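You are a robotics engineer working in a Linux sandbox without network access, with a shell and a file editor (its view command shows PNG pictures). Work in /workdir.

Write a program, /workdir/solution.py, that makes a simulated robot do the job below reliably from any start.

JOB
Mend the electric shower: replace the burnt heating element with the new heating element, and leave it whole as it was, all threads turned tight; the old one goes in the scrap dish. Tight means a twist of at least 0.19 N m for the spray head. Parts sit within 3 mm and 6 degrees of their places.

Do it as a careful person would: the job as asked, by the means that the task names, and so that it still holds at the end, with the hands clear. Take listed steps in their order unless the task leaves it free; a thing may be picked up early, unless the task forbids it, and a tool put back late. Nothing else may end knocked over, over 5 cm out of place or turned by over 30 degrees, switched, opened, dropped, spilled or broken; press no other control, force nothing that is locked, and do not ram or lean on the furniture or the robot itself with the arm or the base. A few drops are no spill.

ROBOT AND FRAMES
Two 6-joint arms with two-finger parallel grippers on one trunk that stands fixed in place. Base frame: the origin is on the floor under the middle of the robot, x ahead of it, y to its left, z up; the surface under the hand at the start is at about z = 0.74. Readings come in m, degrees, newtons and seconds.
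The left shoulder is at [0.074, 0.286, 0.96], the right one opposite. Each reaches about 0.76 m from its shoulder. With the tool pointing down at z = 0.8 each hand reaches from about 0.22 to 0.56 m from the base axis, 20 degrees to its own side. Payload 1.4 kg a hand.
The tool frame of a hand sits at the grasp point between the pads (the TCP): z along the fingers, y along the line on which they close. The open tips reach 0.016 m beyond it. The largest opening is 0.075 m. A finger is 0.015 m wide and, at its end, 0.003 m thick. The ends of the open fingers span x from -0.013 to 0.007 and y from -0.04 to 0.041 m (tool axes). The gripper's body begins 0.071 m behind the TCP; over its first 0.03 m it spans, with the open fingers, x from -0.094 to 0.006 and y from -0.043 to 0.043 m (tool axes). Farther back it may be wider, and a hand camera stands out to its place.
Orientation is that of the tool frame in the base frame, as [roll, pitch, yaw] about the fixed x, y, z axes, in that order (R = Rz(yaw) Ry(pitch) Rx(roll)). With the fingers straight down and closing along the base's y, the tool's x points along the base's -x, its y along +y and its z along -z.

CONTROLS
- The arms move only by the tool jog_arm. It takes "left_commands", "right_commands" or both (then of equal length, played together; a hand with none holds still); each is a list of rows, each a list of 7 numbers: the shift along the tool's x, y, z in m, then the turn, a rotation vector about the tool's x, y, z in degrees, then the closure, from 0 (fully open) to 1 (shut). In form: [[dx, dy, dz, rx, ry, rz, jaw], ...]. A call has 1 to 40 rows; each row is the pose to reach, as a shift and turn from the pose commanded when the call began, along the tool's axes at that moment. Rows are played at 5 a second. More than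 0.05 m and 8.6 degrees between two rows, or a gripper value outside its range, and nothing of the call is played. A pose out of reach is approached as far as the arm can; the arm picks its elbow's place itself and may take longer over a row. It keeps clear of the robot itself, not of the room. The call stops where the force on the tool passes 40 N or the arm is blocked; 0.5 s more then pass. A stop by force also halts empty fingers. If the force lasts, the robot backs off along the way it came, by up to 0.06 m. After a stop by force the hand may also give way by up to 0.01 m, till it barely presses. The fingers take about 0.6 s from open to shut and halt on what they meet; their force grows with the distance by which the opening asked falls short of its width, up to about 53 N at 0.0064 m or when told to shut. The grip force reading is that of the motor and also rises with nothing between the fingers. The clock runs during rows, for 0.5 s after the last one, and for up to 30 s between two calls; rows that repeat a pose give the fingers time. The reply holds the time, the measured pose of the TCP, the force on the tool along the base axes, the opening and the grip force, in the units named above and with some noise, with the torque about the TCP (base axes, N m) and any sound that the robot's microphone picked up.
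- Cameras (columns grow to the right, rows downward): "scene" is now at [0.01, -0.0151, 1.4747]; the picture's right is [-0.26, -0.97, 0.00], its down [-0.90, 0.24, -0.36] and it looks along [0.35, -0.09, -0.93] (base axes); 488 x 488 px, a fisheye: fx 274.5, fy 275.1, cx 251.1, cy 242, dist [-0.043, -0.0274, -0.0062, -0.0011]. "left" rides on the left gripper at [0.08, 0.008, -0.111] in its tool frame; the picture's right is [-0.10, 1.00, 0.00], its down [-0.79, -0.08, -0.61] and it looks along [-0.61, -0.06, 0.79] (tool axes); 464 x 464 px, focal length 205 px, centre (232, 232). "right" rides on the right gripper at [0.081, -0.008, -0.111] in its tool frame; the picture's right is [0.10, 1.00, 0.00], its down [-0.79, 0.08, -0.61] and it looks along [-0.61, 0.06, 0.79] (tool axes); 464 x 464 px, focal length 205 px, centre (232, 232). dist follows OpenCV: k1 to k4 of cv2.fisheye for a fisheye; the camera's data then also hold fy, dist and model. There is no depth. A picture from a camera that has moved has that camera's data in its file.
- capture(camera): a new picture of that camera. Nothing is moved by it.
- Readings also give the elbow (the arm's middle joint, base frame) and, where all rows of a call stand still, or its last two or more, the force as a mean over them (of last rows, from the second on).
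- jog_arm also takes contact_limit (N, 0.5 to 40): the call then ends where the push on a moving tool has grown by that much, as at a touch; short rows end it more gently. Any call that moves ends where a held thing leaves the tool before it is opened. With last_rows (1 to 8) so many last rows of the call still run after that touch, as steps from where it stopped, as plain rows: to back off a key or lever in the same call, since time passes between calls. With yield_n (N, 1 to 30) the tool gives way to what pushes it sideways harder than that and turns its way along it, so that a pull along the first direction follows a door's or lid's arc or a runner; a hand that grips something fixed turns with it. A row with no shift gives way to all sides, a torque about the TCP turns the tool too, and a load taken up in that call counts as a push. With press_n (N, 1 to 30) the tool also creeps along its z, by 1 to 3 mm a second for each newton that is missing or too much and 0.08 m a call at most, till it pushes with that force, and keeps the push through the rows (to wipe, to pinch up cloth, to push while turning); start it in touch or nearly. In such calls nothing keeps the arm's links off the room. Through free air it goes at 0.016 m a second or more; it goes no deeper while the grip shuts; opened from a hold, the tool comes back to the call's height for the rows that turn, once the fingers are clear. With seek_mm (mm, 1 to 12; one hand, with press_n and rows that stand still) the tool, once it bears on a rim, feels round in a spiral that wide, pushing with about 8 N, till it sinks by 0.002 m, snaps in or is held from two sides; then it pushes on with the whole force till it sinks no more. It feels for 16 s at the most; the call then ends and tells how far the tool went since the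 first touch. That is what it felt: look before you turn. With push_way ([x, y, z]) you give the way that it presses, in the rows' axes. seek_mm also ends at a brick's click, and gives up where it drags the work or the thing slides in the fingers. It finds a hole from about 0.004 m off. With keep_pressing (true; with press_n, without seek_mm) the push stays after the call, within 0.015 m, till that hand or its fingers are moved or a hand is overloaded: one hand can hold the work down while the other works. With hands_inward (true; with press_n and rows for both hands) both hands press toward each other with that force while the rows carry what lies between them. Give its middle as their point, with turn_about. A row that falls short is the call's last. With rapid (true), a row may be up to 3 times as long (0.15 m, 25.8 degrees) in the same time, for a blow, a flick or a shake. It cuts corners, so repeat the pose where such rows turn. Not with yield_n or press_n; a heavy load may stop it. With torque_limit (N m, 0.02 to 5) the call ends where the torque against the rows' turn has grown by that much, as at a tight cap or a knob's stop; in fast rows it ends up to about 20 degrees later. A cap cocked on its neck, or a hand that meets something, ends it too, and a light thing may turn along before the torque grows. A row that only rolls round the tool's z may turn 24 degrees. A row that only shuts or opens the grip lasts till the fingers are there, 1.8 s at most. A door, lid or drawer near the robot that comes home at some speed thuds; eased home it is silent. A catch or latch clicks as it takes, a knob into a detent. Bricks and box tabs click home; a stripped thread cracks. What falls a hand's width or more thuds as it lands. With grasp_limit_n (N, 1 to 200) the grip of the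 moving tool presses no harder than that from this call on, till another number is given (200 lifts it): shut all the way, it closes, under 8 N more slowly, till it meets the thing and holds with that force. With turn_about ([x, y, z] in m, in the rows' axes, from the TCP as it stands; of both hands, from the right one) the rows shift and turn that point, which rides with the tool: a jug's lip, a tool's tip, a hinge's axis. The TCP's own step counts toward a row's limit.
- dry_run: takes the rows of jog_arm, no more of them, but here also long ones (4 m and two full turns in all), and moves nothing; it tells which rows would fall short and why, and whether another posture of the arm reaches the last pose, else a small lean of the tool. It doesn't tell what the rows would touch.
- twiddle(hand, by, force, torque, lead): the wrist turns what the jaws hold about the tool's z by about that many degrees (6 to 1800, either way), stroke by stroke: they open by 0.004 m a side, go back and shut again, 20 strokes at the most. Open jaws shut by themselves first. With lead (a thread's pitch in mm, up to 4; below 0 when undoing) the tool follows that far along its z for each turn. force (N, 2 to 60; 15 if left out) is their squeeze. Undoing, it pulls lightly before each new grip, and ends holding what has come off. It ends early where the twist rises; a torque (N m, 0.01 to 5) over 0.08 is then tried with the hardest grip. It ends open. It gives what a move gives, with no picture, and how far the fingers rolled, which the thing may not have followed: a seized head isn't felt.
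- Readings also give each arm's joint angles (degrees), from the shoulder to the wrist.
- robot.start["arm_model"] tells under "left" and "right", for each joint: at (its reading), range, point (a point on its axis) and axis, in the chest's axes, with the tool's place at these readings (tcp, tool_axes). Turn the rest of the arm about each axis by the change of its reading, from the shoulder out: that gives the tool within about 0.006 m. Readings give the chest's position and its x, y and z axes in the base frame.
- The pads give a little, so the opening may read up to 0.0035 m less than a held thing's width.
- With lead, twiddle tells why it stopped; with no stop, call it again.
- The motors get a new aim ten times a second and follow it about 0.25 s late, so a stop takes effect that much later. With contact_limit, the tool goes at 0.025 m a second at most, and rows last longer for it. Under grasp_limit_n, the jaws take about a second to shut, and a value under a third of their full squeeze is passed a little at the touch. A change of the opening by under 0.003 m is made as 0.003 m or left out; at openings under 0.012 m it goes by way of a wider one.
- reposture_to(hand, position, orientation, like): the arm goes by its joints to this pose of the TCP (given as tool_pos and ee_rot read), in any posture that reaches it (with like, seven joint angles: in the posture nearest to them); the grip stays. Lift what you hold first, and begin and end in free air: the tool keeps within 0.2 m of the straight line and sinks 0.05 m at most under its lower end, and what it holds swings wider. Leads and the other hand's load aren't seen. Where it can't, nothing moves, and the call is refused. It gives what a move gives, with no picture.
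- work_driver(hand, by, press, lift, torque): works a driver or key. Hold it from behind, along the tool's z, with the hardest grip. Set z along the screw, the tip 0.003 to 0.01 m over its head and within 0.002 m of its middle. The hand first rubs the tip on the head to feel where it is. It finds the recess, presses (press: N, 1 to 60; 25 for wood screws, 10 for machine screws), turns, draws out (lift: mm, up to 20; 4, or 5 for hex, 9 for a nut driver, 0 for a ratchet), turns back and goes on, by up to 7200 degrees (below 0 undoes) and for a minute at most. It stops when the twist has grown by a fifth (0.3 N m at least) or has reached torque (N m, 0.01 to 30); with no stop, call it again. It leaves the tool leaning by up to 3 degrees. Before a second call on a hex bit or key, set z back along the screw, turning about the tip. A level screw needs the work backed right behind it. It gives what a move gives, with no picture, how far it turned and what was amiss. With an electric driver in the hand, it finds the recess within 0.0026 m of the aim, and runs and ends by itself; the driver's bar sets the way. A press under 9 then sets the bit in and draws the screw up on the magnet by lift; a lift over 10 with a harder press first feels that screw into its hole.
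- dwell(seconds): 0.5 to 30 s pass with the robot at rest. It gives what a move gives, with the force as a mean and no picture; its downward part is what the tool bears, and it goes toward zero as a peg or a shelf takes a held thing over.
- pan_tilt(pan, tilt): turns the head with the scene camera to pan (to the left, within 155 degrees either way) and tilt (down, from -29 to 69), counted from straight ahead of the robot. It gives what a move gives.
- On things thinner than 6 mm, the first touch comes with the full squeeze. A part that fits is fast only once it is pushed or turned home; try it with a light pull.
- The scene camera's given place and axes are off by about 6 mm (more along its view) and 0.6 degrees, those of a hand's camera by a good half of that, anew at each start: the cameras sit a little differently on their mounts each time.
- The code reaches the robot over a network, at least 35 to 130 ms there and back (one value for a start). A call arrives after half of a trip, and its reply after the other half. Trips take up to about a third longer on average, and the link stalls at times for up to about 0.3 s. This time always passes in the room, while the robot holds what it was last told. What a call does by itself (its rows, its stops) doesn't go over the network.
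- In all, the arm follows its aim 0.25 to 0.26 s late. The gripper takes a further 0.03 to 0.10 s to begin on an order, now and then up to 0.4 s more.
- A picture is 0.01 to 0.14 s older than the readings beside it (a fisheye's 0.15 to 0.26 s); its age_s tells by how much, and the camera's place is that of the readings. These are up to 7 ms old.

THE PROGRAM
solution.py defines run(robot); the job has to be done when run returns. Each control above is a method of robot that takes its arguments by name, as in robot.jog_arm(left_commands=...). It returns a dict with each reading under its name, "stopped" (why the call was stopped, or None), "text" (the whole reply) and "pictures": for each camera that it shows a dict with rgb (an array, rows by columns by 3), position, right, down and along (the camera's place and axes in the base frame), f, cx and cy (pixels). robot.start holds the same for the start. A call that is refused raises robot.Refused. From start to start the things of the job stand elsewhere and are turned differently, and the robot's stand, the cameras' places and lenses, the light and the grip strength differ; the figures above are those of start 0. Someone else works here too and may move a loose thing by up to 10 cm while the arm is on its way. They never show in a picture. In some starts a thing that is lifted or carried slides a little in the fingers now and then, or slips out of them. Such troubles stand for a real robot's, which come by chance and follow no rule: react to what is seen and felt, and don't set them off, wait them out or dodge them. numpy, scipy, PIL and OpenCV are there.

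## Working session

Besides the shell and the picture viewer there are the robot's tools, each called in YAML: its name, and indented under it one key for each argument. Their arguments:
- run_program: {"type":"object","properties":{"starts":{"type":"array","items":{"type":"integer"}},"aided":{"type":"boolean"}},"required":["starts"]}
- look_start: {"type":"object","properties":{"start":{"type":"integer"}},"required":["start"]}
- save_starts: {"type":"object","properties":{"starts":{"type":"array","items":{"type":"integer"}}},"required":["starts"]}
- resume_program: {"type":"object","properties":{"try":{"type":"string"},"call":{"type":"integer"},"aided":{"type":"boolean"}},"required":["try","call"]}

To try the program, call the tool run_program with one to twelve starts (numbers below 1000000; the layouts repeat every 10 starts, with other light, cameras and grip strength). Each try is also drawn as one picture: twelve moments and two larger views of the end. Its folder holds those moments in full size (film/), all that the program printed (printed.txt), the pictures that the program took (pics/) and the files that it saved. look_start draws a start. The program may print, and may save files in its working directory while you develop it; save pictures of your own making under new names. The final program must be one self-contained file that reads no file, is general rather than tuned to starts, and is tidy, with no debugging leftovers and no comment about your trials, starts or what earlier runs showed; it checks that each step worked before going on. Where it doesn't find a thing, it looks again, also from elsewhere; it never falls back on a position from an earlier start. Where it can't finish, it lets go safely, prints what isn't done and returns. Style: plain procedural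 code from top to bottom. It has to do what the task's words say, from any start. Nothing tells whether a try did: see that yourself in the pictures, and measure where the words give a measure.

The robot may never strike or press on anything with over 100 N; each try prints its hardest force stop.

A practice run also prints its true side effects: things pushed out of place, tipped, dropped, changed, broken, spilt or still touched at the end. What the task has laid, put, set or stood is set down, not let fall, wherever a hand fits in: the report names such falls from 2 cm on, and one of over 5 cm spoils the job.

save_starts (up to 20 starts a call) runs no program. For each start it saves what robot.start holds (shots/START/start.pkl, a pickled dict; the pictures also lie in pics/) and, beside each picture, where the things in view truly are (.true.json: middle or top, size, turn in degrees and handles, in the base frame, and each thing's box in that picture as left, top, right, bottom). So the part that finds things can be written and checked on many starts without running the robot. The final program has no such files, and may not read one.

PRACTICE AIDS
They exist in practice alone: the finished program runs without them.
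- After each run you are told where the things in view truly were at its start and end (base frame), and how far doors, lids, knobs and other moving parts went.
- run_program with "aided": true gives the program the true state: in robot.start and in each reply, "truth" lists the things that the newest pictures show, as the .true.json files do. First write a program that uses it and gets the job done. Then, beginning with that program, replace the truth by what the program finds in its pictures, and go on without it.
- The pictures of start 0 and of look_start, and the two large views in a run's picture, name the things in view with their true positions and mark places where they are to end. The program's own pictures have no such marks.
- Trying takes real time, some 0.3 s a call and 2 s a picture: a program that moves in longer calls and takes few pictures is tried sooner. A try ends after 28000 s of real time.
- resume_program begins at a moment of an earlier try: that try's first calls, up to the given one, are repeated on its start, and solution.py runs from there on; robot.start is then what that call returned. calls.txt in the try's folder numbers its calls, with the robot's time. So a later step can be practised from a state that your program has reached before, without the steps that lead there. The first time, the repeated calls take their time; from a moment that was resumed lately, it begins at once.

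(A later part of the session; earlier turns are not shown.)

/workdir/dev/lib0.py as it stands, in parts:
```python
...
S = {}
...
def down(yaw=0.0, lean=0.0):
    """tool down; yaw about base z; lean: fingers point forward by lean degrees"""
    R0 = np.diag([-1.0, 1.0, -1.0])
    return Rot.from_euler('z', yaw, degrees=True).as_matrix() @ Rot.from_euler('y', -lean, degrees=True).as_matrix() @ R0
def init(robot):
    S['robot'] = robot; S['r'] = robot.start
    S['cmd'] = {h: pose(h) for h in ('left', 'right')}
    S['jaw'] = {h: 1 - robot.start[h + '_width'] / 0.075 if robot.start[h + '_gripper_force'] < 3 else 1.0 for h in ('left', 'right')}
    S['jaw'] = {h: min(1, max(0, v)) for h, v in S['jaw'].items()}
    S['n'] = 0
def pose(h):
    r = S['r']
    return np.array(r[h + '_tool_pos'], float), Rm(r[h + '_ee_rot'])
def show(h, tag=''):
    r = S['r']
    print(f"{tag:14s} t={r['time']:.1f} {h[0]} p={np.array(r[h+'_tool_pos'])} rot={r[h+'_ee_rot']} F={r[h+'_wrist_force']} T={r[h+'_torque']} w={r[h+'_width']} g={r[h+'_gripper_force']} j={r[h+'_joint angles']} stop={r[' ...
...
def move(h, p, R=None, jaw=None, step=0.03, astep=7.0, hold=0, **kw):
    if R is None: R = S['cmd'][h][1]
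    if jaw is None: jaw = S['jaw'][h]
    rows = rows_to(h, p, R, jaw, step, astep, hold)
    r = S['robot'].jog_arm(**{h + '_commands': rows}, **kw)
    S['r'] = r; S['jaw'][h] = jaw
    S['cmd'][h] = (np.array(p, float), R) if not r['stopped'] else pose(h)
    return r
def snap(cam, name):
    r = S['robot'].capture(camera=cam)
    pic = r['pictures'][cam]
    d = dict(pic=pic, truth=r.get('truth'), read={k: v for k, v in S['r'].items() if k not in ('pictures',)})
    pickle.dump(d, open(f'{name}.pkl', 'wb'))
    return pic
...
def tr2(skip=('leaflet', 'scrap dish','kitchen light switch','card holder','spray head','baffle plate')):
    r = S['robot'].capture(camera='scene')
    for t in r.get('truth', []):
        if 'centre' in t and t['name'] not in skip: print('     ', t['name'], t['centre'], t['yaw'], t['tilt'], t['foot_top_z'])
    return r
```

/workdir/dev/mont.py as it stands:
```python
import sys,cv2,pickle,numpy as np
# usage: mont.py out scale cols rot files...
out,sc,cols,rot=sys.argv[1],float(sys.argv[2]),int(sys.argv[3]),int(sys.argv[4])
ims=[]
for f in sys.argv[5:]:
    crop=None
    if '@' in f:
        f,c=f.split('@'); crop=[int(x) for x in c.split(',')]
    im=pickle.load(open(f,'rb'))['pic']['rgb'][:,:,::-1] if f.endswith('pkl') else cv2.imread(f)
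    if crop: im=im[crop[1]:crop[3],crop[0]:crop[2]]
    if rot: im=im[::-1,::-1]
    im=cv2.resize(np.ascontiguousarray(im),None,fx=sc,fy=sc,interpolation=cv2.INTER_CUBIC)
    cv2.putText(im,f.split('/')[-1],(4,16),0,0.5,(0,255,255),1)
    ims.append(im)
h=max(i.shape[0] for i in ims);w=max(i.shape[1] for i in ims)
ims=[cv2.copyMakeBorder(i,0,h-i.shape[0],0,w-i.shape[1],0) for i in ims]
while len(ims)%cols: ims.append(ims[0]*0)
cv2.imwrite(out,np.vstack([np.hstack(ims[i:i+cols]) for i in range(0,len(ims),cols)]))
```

```bash
cd /workdir; R=$(ls -d runs/* | tail -1); echo $R; python3 dev/mont.py tmp/m.png 1.3 3 1 $R/a[01].pkl $R/b[0-3].pkl; cat $R/printed.txt | grep -v "joints allow\|new heat" | cut -c1-330 | sed 's/ g=.* j=.*\]//; s/stop=None//'; tail -10 $R/calls.txt | tr '\n' ';'
```

```text
runs/011_start5
pull 10        t=193.6 r p=[ 0.4273 -0.0816  0.8182] rot=[179.5, -0.6, 160.5] F=[1.9, 1.0, -8.0] T=[-0.59, -0.15, 0.03] w=0.0483 
               t=193.6 l p=[0.3941 0.0034 0.7722] rot=[179.9, 50.1, 109.1] F=[1.3, -0.9, 6.3] T=[0.1, 0.05, 0.1] w=0.0264 
      electric shower [0.423, -0.068, 0.77] -71.0 0 [0.74, 0.801]
      heating chamber [0.429, -0.085, 0.793] -72.0 0 [0.765, 0.821]
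pull 16        t=194.9 r p=[ 0.4261 -0.0818  0.8186] rot=[179.2, -1.4, 160.2] F=[-2.0, -1.4, -12.2] T=[-0.83, -0.13, -0.04] w=0.0483 
               t=194.9 l p=[0.3937 0.0041 0.7711] rot=[179.3, 50.0, 108.3] F=[-0.8, -0.2, 9.3] T=[0.03, -0.21, 0.06] w=0.0264 
      electric shower [0.423, -0.068, 0.77] -72.0 0 [0.74, 0.801]
      heating chamber [0.428, -0.085, 0.793] -72.0 0 [0.765, 0.822]
pull 19        t=196.2 r p=[ 0.425  -0.082   0.8207] rot=[179.1, -1.9, 159.8] F=[-0.4, -1.1, -14.9] T=[-1.11, 0.0, -0.03] w=0.0483 
               t=196.2 l p=[0.3923 0.004  0.7702] rot=[179.3, 50.0, 107.9] F=[-0.1, 1.1, 11.5] T=[-0.08, -0.38, 0.02] w=0.0264 
      electric shower [0.422, -0.069, 0.771] -72.0 1 [0.74, 0.803]
      heating chamber [0.427, -0.085, 0.795] -72.0 1 [0.766, 0.823]
pull 22        t=197.4 r p=[ 0.4248 -0.0614  0.8761] rot=[171.0, -4.7, 160.1] F=[0.3, -2.8, 0.1] T=[-0.22, -0.05, 0.01] w=0.0483 
               t=197.4 l p=[0.3882 0.0108 0.76  ] rot=[-179.8, 47.8, 109.5] F=[1.6, 0.3, 13.9] T=[-0.07, -0.01, 0.02] w=0.0262 
   > heard: pop
      electric shower [0.42, -0.058, 0.774] -71.0 11 [0.724, 0.824]
      heating chamber [0.426, -0.061, 0.852] -72.0 8 [0.82, 0.885]
back           t=199.1 r p=[ 0.4286 -0.0848  0.8894] rot=[179.9, -0.2, 160.2] F=[-0.9, -0.6, -0.7] T=[0.03, -0.01, -0.02] w=0.0485 
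               t=199.1 l p=[0.3909 0.0086 0.7645] rot=[179.8, 48.7, 109.3] F=[0.8, 0.7, -0.2] T=[0.06, 0.0, 0.01] w=0.0262 
      electric shower [0.42, -0.058, 0.774] -71.0 11 [0.724, 0.824]
      heating chamber [0.431, -0.087, 0.866] -72.0 3 [0.836, 0.896]
      burnt heating element [0.426, -0.071, 0.797] -71.0 11 [0.77, 0.824]
               t=204.2 r p=[ 0.4195 -0.3005  0.7927] rot=[-179.5, 10.0, 179.7] F=[-2.2, -0.6, 6.9] T=[-0.04, 0.19, 0.02] w=0.0485 
      electric shower [0.42, -0.058, 0.774] -71.0 11 [0.724, 0.824]
      heating chamber [0.424, -0.3, 0.773] -53.0 13 [0.737, 0.808]
      burnt heating element [0.426, -0.071, 0.797] -71.0 11 [0.77, 0.824]
               t=208.8 l p=[0.392  0.0067 0.7669] rot=[180.0, 49.1, 109.5] F=[0.8, 0.0, 0.5] T=[0.04, 0.03, 0.01] w=0.026 
      electric shower [0.424, -0.064, 0.77] -70.0 0 [0.74, 0.8]
      heating chamber [0.431, -0.298, 0.768] -50.0 0 [0.74, 0.796]
      burnt heating element [0.43, -0.081, 0.791] -70.0 0 [0.766, 0.815]
               t=212.7 r p=[ 0.4297 -0.081   0.8214] rot=[-179.9, 9.9, -160.0] F=[-1.4, -1.8, 1.1] T=[-0.02, 0.01, 0.02] w=0.0451 
               t=214.0 r p=[ 0.4294 -0.0798  0.8195] rot=[179.8, 10.1, -160.1] F=[-0.6, 0.5, 2.3] T=[0.01, 0.03, 0.01] w=0.024 
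pull 6         t=215.3 r p=[ 0.4291 -0.0784  0.8209] rot=[179.3, 10.2, -160.3] F=[-0.6, -0.3, -3.5] T=[-0.15, -0.06, 0.01] w=0.024 
               t=215.3 l p=[0.3917 0.0078 0.7657] rot=[-179.9, 49.0, 109.4] F=[0.5, 0.7, 2.3] T=[-0.01, 0.05, 0.07] w=0.026 
      electric shower [0.423, -0.064, 0.77] -70.0 0 [0.74, 0.8]
      heating chamber [0.431, -0.298, 0.768] -50.0 0 [0.74, 0.796]
      burnt heating element [0.429, -0.081, 0.791] -70.0 0 [0.766, 0.815]
pull 10        t=216.6 r p=[ 0.4295 -0.0783  0.8213] rot=[179.2, 10.2, -160.4] F=[-0.8, -0.1, -7.4] T=[-0.45, -0.17, -0.01] w=0.024 
               t=216.6 l p=[0.3914 0.008  0.7652] rot=[-179.9, 48.8, 109.4] F=[0.6, -0.4, 4.8] T=[-0.05, 0.01, 0.08] w=0.026 
      electric shower [0.423, -0.064, 0.77] -71.0 0 [0.74, 0.8]
      heating chamber [0.431, -0.298, 0.768] -50.0 0 [0.74, 0.796]
      burnt heating element [0.429, -0.081, 0.791] -70.0 0 [0.766, 0.815]
pull 14        t=217.8 r p=[ 0.43   -0.0785  0.8224] rot=[179.1, 10.4, -160.5] F=[3.3, 2.4, -11.1] T=[-0.8, -0.2, -0.05] w=0.024 
               t=217.8 l p=[0.3904 0.0084 0.764 ] rot=[-179.8, 48.8, 109.5] F=[0.1, -0.8, 7.5] T=[-0.05, -0.04, -0.02] w=0.026 
      electric shower [0.423, -0.064, 0.77] -70.0 0 [0.74, 0.801]
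      heating chamber [0.431, -0.298, 0.768] -50.0 0 [0.74, 0.796]
      burnt heating element [0.429, -0.081, 0.791] -70.0 0 [0.766, 0.816]
pull 18        t=219.3 r p=[ 0.4447 -0.0455  0.8773] rot=[170.2, 17.4, -161.8] F=[0.4, -0.3, -0.1] T=[-0.05, -0.01, 0.06] w=0.024 
               t=219.3 l p=[0.3892 0.0116 0.7599] rot=[-179.8, 47.8, 110.1] F=[-0.8, 0.2, 8.2] T=[-0.11, 0.01, 0.05] w=0.026 
   > heard: pop
      electric shower [0.423, -0.06, 0.771] -70.0 4 [0.735, 0.808]
      heating chamber [0.431, -0.298, 0.768] -50.0 0 [0.74, 0.796]
      burnt heating element [0.447, -0.042, 0.848] -69.0 11 [0.821, 0.876]
back           t=220.9 r p=[ 0.4285 -0.0801  0.892 ] rot=[-179.9, 10.2, -160.2] F=[-0.4, -0.6, -0.3] T=[0.02, -0.01, -0.02] w=0.024 
               t=220.9 l p=[0.3909 0.0104 0.7628] rot=[-180.0, 48.4, 109.8] F=[-0.7, 0.2, 1.2] T=[0.03, 0.05, 0.04] w=0.026 
      electric shower [0.423, -0.06, 0.771] -70.0 4 [0.735, 0.808]
      heating chamber [0.431, -0.298, 0.768] -50.0 0 [0.74, 0.796]
      burnt heating element [0.429, -0.081, 0.863] -70.0 0 [0.838, 0.887]
137 216.6 s jog_arm;138 216.6 s capture;139 217.8 s jog_arm;140 218.1 s capture;141 219.3 s jog_arm;142 219.3 s capture;143 220.9 s jog_arm;144 221.0 s capture;145 221.1 s capture;146 221.1 s capture;
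```

View /workdir/tmp/m.png

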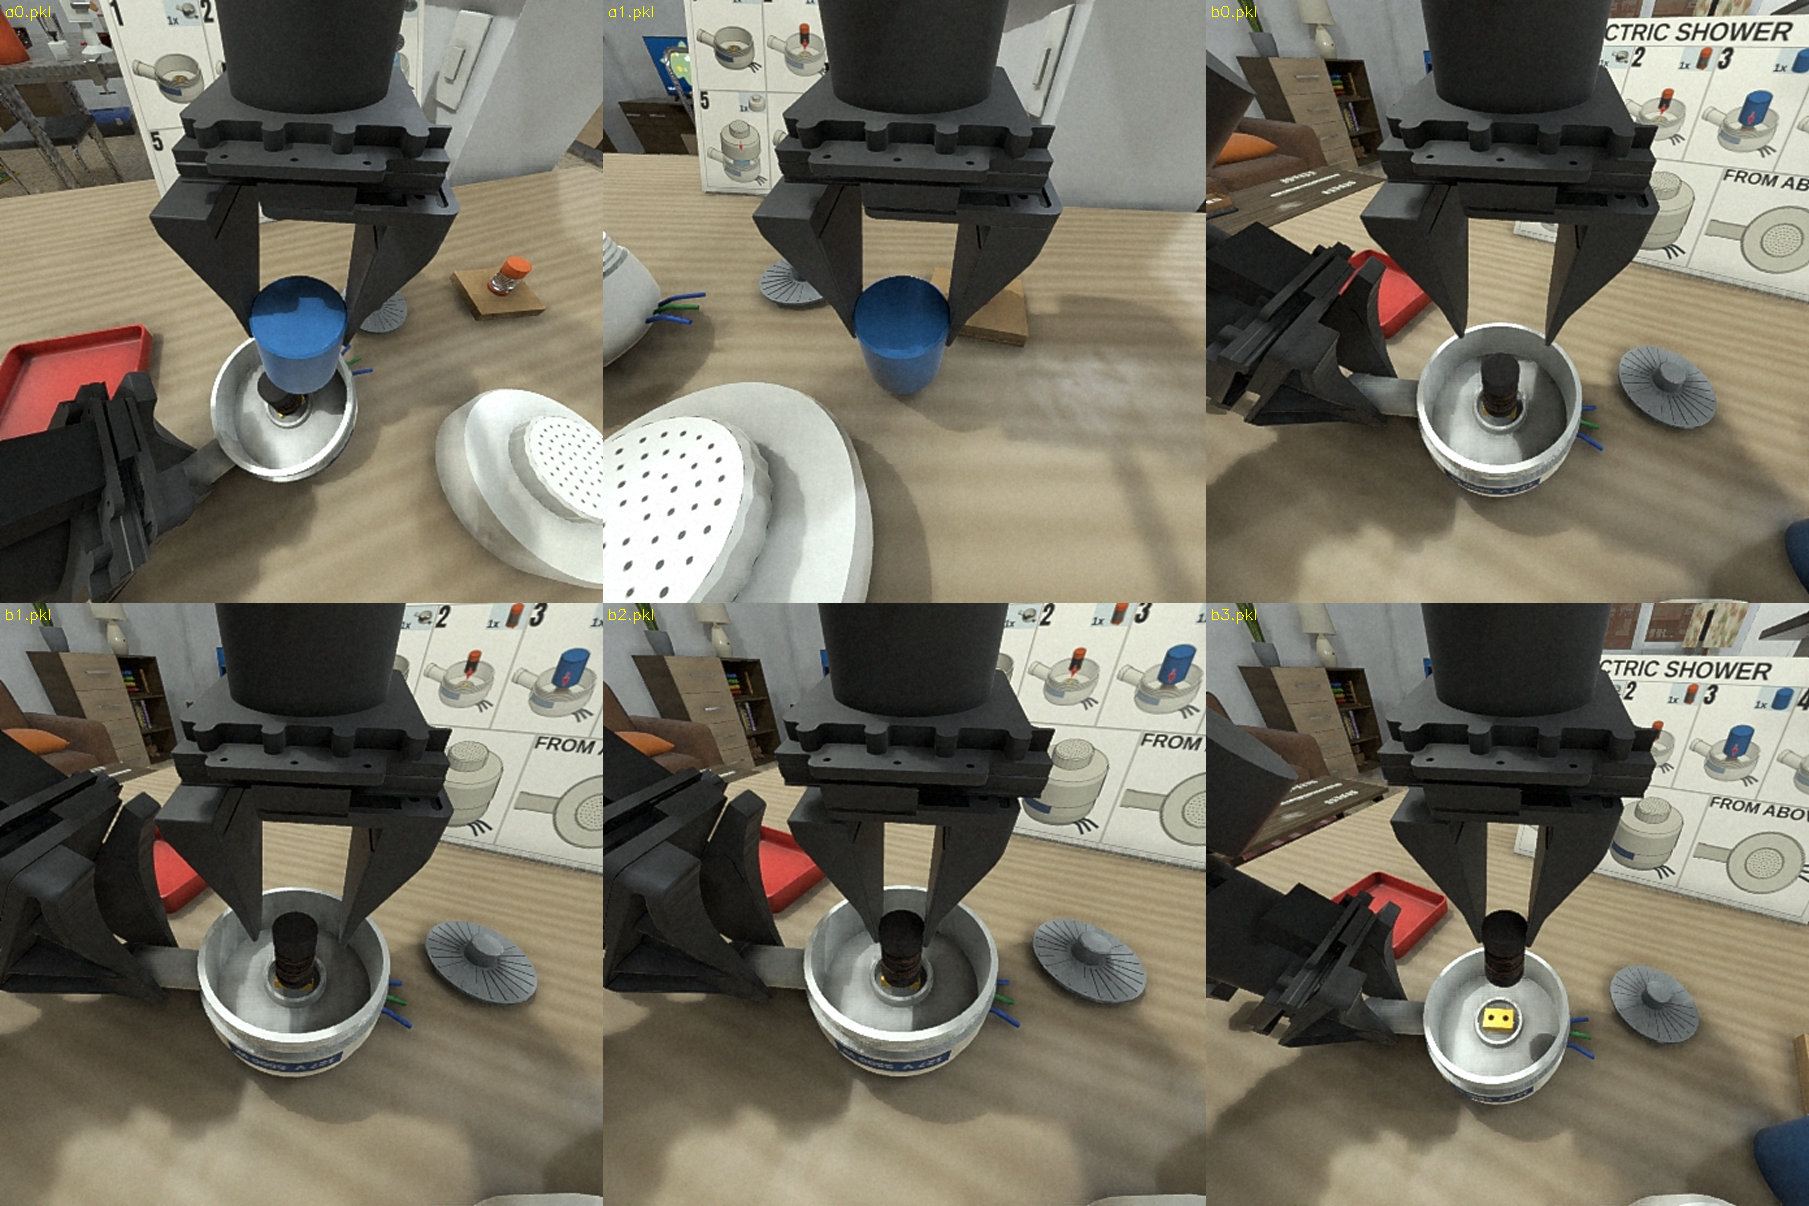

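```bash
cd /workdir/dev; cat > e10.py <<'EOF'
def run(robot):
    init(robot)
    S['jaw']['left'] = 1.0; S['jaw']['right'] = 1.0
    pl, Rl = pose('left')
    move('left', pl, jaw=0.5)
    move('left', pl + [-0.02, 0.06, 0.08], jaw=0.0)
    r = tr2()
    c = np.array([0.429, -0.081, 0])
    move('right', [0.42, -0.12, 0.95], down(20, 10))
    move('left', [0.41, -0.06, 0.90], down(-70, 55)); show('left'); snap('left', 'p0')
    move('left', [0.41, -0.10, 0.885], down(-70, 70)); show('left'); snap('left', 'p1')
    move('right', [0.42, -0.12, 0.95], down(-30, 10)); snap('left', 'p2'); snap('right', 'q0')
    move('left', [0.38, -0.02, 0.90], down(-70, 50))
    move('right', [0.36, -0.33, 0.95], down(0, 10)); snap('right', 'q1')
    for i, (p, yaw, lean) in enumerate([([0.42, -0.07, 0.85], -70, 10), ([0.425, -0.078, 0.80], -70, 0), ([0.43, -0.1, 0.81], -70, -25), ([0.429, -0.081, 0.80], -20, 0), ([0.429, -0.081, 0.83], -20, 20)]):
        move('left', np.array(p) + [0, 0, 0.04], down(yaw, lean), jaw=0.8)
        move('left', p, down(yaw, lean)); show('left'); snap('left', f's{i}')
    move('left', [0.40, -0.02, 0.92], down(-20, 10))
    move('left', [0.36, 0.02, 0.92], down(-90, 45), jaw=0.0)
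    move('right', [0.30, -0.15, 0.90], down(50, 50)); show('right'); snap('right', 'g0')
    move('left', [0.40, 0.02, 0.92], down(0, 0), jaw=0.0); show('left'); snap('right', 'g1')
    move('right', [0.40, -0.16, 0.96], down(90, 55)); show('right'); snap('right', 'g2')
    tr2()
EOF
cat kin.py model.py lib0.py e10.py > ../solution.py
```

```text
(no output)
```

resume_program:
  try: "011_start5"
  call: 143
  aided: true

```text
start 5: the program ran to its end; ended at 258 s after 38 calls; force stops 0; side effects: wj element old is still touched; picture: runs/012_start5/film.png
truly, at the start (base frame, m): electric shower middle [0.493, -0.101, 0.77], turned -110.0 degrees; new heating element middle [0.497, -0.357, 0.771], turned -100.0 degrees; spray head middle [0.487, -0.117, 0.822], turned -110.0 degrees; scrap dish top [0.505, 0.119, 0.744], turned -93.0 degrees; scrap dish middle [0.505, 0.119, 0.752], turned -93.0 degrees; card holder middle [0.497, -0.357, 0.747], turned -100.0 degrees
truly, at the end (base frame, m): electric shower middle [0.421, -0.053, 0.77], turned -65.0 degrees; baffle plate middle [0.52, -0.202, 0.752], turned -49.0 degrees; new heating element middle [0.497, -0.357, 0.771], turned -100.0 degrees; heating chamber middle [0.431, -0.298, 0.768], turned -50.0 degrees; spray head middle [0.33, -0.237, 0.776], turned -15.0 degrees; burnt heating element middle [0.398, -0.141, 0.941], turned 0.0 degrees; scrap dish top [0.505, 0.119, 0.744], turned -93.0 degrees; scrap dish middle [0.505, 0.119, 0.752], turned -93.0 degrees; card holder middle [0.497, -0.357, 0.747], turned -100.0 degrees; leaflet middle [0.82, -0.176, 0.873], turned -90.0 degrees
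      electric shower [0.423, -0.063, 0.77] -70.0 0 [0.74, 0.8]
      new heating element [0.497, -0.357, 0.771] -100.0 0 [0.747, 0.796]
      heating chamber [0.431, -0.298, 0.768] -50.0 0 [0.74, 0.796]
      burnt heating element [0.429, -0.081, 0.863] -70.0 0 [0.838, 0.887]
               t=226.2 l p=[ 0.4115 -0.06    0.9094] rot=[179.4, 56.0, 109.1] F=[1.6, -1.7, -0.8] T=[0.0, 0.06, -0.04] w=0.075 g=0.1 j=[39.0, 22.7, 0.0, 109.1, -3.6, 64.6, -19.1] stop=None
               t=227.4 l p=[ 0.4124 -0.1002  0.894 ] rot=[178.5, 70.9, 108.4] F=[0.5, -0.1, 1.2] T=[0.04, 0.0, -0.01] w=0.075 g=0.0 j=[41.3, 29.6, 0.0, 117.3, -35.5, 63.0, -10.7] stop=None
               t=235.9 l p=[ 0.4181 -0.071   0.849 ] rot=[-179.6, 12.7, 109.5] F=[2.3, -3.1, 0.5] T=[0.02, 0.04, -0.02] w=0.0153 g=0.1 j=[46.2, 63.0, 0.0, 37.6, 67.9, 84.4, -23.8] stop=None
               t=237.8 l p=[ 0.4232 -0.0809  0.8161] rot=[179.9, 10.8, 109.6] F=[0.0, 0.0, 1.1] T=[0.03, 0.0, -0.01] w=0.0153 g=0.1 j=[46.9, 74.1, 0.0, 23.2, 72.8, 85.8, -23.1] stop=None
               t=239.3 l p=[ 0.4229 -0.0811  0.813 ] rot=[-180.0, 10.3, 109.7] F=[0.5, 0.6, -0.6] T=[-0.01, 0.0, 0.0] w=0.0153 g=0.0 j=[47.0, 77.3, 0.0, 17.4, 75.8, 85.9, -23.0] stop=None
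               t=242.6 l p=[ 0.4266 -0.0705  0.7984] rot=[-151.8, 22.3, 165.0] F=[-1.8, 1.6, 0.5] T=[-0.05, -0.02, -0.01] w=0.0153 g=0.0 j=[38.0, 47.5, 0.0, 85.8, 15.6, 72.2, 22.2] stop=None
               t=244.8 l p=[ 0.4167 -0.0534  0.8155] rot=[-146.3, 38.8, 176.4] F=[-0.7, 1.3, 0.6] T=[0.02, 0.03, -0.06] w=0.0153 g=0.1 j=[39.8, 34.4, 0.0, 114.3, -17.8, 81.9, 27.7] stop=None
               t=252.0 r p=[ 0.3014 -0.1513  0.9016] rot=[179.6, 49.4, -130.5] F=[1.6, 1.3, -0.2] T=[-0.04, 0.07, -0.07] w=0.024 g=60.6 j=[22.5, -24.3, 0.0, 152.9, 5.4, 69.5, -18.4] stop=None
               t=255.7 l p=[0.3793 0.0771 0.8315] rot=[-146.4, 12.1, -177.3] F=[-0.8, 1.2, -0.4] T=[-0.05, -0.05, -0.03] w=0.075 g=0.0 j=[21.6, 23.8, 0.0, 119.0, 11.8, 64.4, 26.5] stop=None
               t=257.6 r p=[ 0.4001 -0.1601  0.9602] rot=[179.6, 54.7, -90.4] F=[0.9, -0.4, -0.1] T=[-0.07, 0.01, -0.01] w=0.024 g=60.1 j=[5.0, 14.4, 0.0, 100.8, 57.9, 35.6, -81.3] stop=None
      electric shower [0.421, -0.053, 0.77] -65.0 0 [0.74, 0.8]
      new heating element [0.497, -0.357, 0.771] -100.0 0 [0.747, 0.796]
      heating chamber [0.431, -0.298, 0.768] -50.0 0 [0.74, 0.796]
      burnt heating element [0.398, -0.14, 0.941] 0.0 44 [0.914, 0.967]
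```

```bash
cd /workdir; R=$(ls -d runs/* | tail -1); echo $R; python3 dev/mont.py tmp/m.png 1.0 4 1 $R/p[0-2].pkl $R/s[0-4].pkl $R/q0.pkl $R/g[0-2].pkl; cat $R/printed.txt | grep -v "joints allow\|new heat" | cut -c1-330 | sed 's/ g=.* j=.*\]//; s/stop=None//'; tail -10 $R/calls.txt | tr '\n' ';'
```

```text
runs/012_start5
      electric shower [0.423, -0.063, 0.77] -70.0 0 [0.74, 0.8]
      heating chamber [0.431, -0.298, 0.768] -50.0 0 [0.74, 0.796]
      burnt heating element [0.429, -0.081, 0.863] -70.0 0 [0.838, 0.887]
               t=226.2 l p=[ 0.4115 -0.06    0.9094] rot=[179.4, 56.0, 109.1] F=[1.6, -1.7, -0.8] T=[0.0, 0.06, -0.04] w=0.075 
               t=227.4 l p=[ 0.4124 -0.1002  0.894 ] rot=[178.5, 70.9, 108.4] F=[0.5, -0.1, 1.2] T=[0.04, 0.0, -0.01] w=0.075 
               t=235.9 l p=[ 0.4181 -0.071   0.849 ] rot=[-179.6, 12.7, 109.5] F=[2.3, -3.1, 0.5] T=[0.02, 0.04, -0.02] w=0.0153 
               t=237.8 l p=[ 0.4232 -0.0809  0.8161] rot=[179.9, 10.8, 109.6] F=[0.0, 0.0, 1.1] T=[0.03, 0.0, -0.01] w=0.0153 
               t=239.3 l p=[ 0.4229 -0.0811  0.813 ] rot=[-180.0, 10.3, 109.7] F=[0.5, 0.6, -0.6] T=[-0.01, 0.0, 0.0] w=0.0153 
               t=242.6 l p=[ 0.4266 -0.0705  0.7984] rot=[-151.8, 22.3, 165.0] F=[-1.8, 1.6, 0.5] T=[-0.05, -0.02, -0.01] w=0.0153 
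               t=244.8 l p=[ 0.4167 -0.0534  0.8155] rot=[-146.3, 38.8, 176.4] F=[-0.7, 1.3, 0.6] T=[0.02, 0.03, -0.06] w=0.0153 
               t=252.0 r p=[ 0.3014 -0.1513  0.9016] rot=[179.6, 49.4, -130.5] F=[1.6, 1.3, -0.2] T=[-0.04, 0.07, -0.07] w=0.024 
               t=255.7 l p=[0.3793 0.0771 0.8315] rot=[-146.4, 12.1, -177.3] F=[-0.8, 1.2, -0.4] T=[-0.05, -0.05, -0.03] w=0.075 
               t=257.6 r p=[ 0.4001 -0.1601  0.9602] rot=[179.6, 54.7, -90.4] F=[0.9, -0.4, -0.1] T=[-0.07, 0.01, -0.01] w=0.024 
      electric shower [0.421, -0.053, 0.77] -65.0 0 [0.74, 0.8]
      heating chamber [0.431, -0.298, 0.768] -50.0 0 [0.74, 0.796]
      burnt heating element [0.398, -0.14, 0.941] 0.0 44 [0.914, 0.967]
172 244.8 s capture;173 246.2 s jog_arm;174 249.2 s jog_arm;175 252.0 s jog_arm;176 252.1 s capture;177 255.7 s jog_arm;178 255.7 s capture;179 257.6 s jog_arm;180 257.6 s capture;181 257.8 s capture;
```

View /workdir/tmp/m.png

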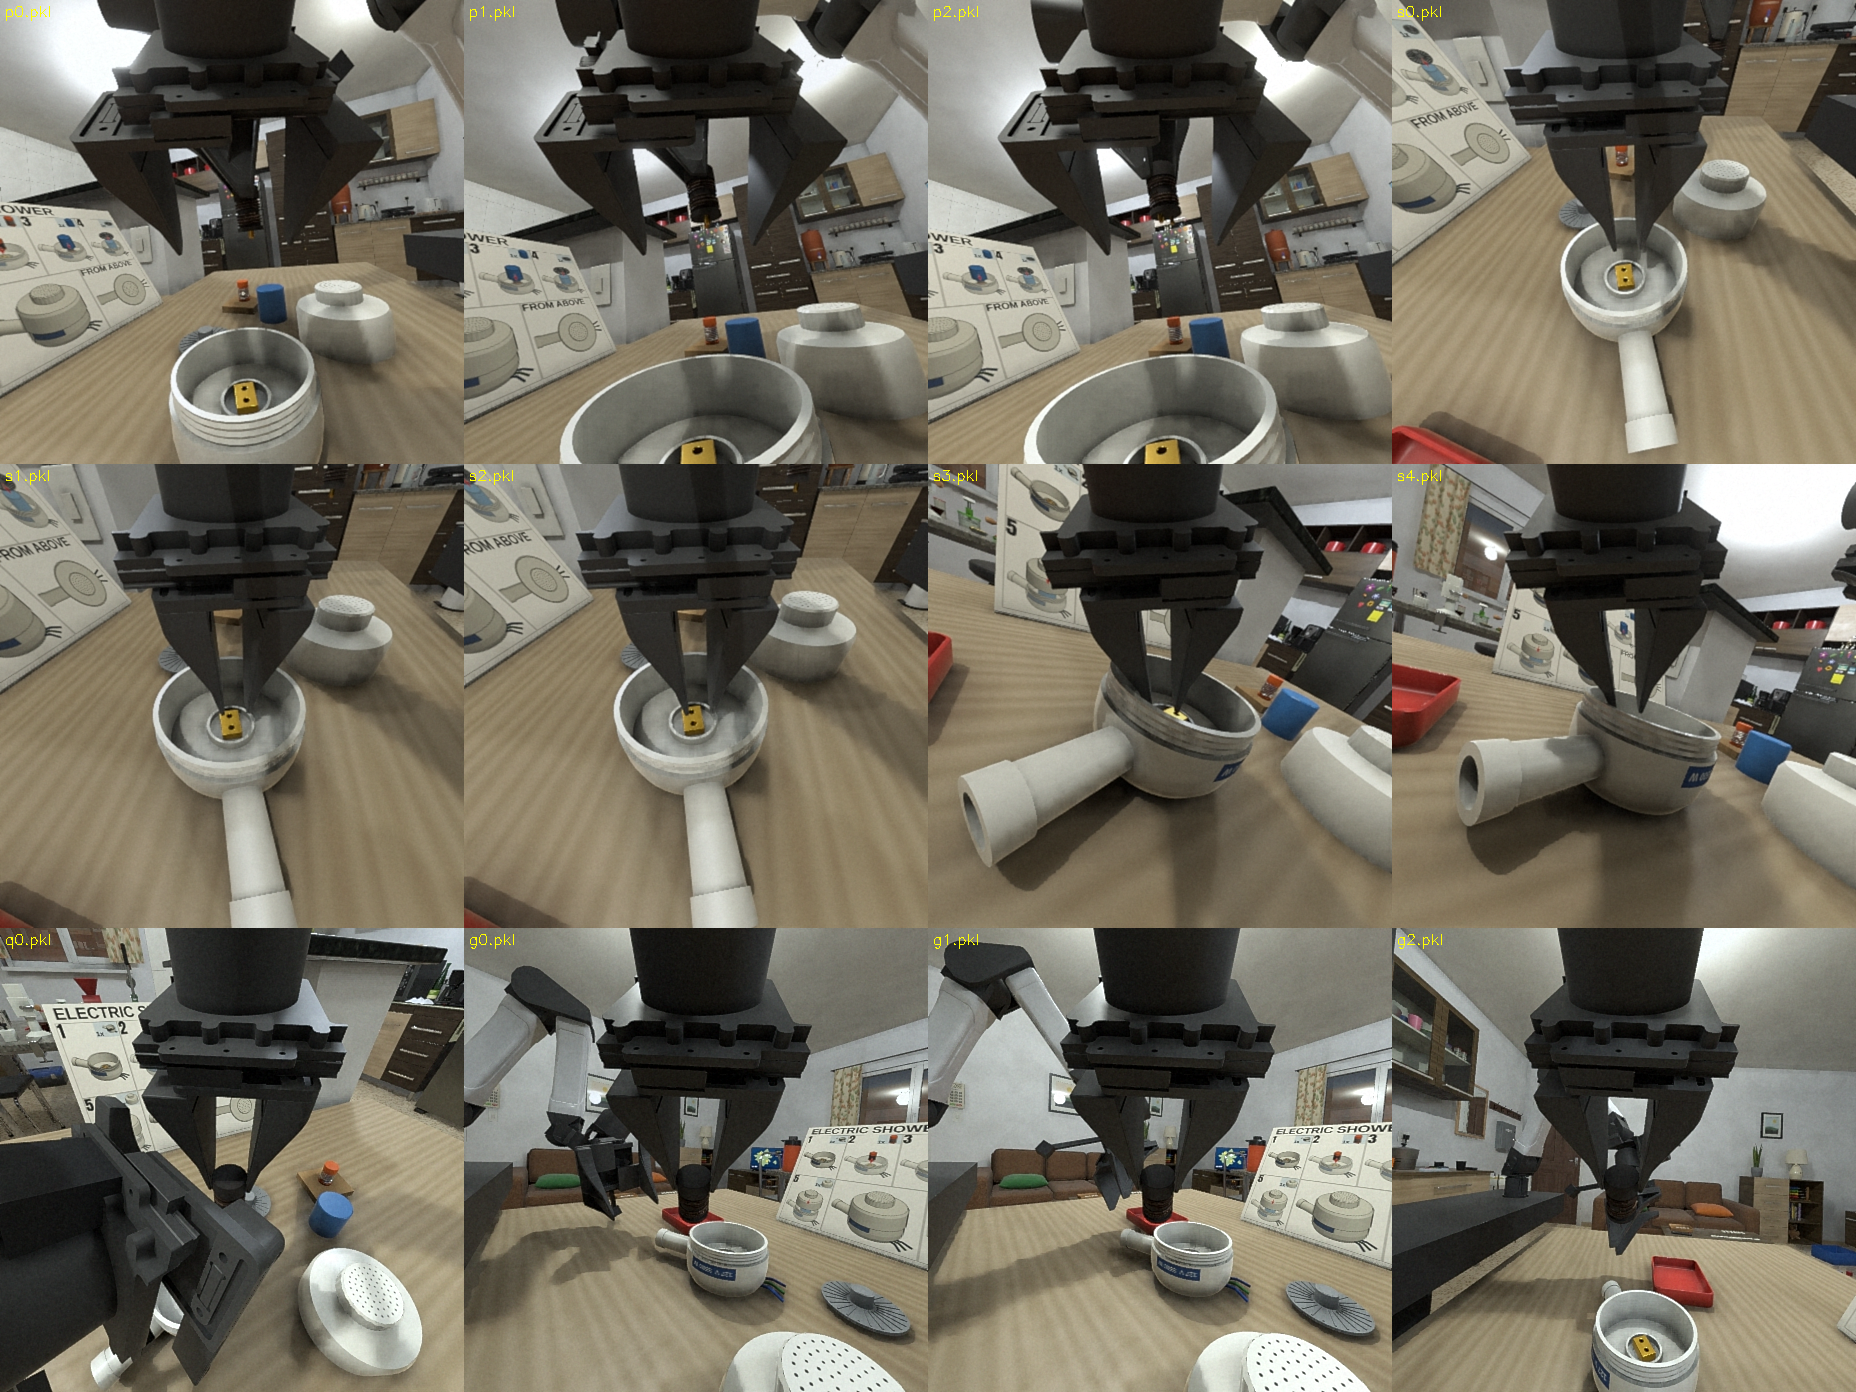

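```bash
cd /workdir; R=runs/012_start5; python3 dev/mont.py tmp/m.png 6 3 1 $R/p0.pkl@168,16,268,116 $R/p1.pkl@180,0,280,100 $R/s1.pkl@182,155,282,255 $R/p1.pkl@172,215,272,315 $R/p2.pkl@180,215,280,315 runs/011_start5/b3.pkl@190,95,290,195
```

```text
(no output)
```

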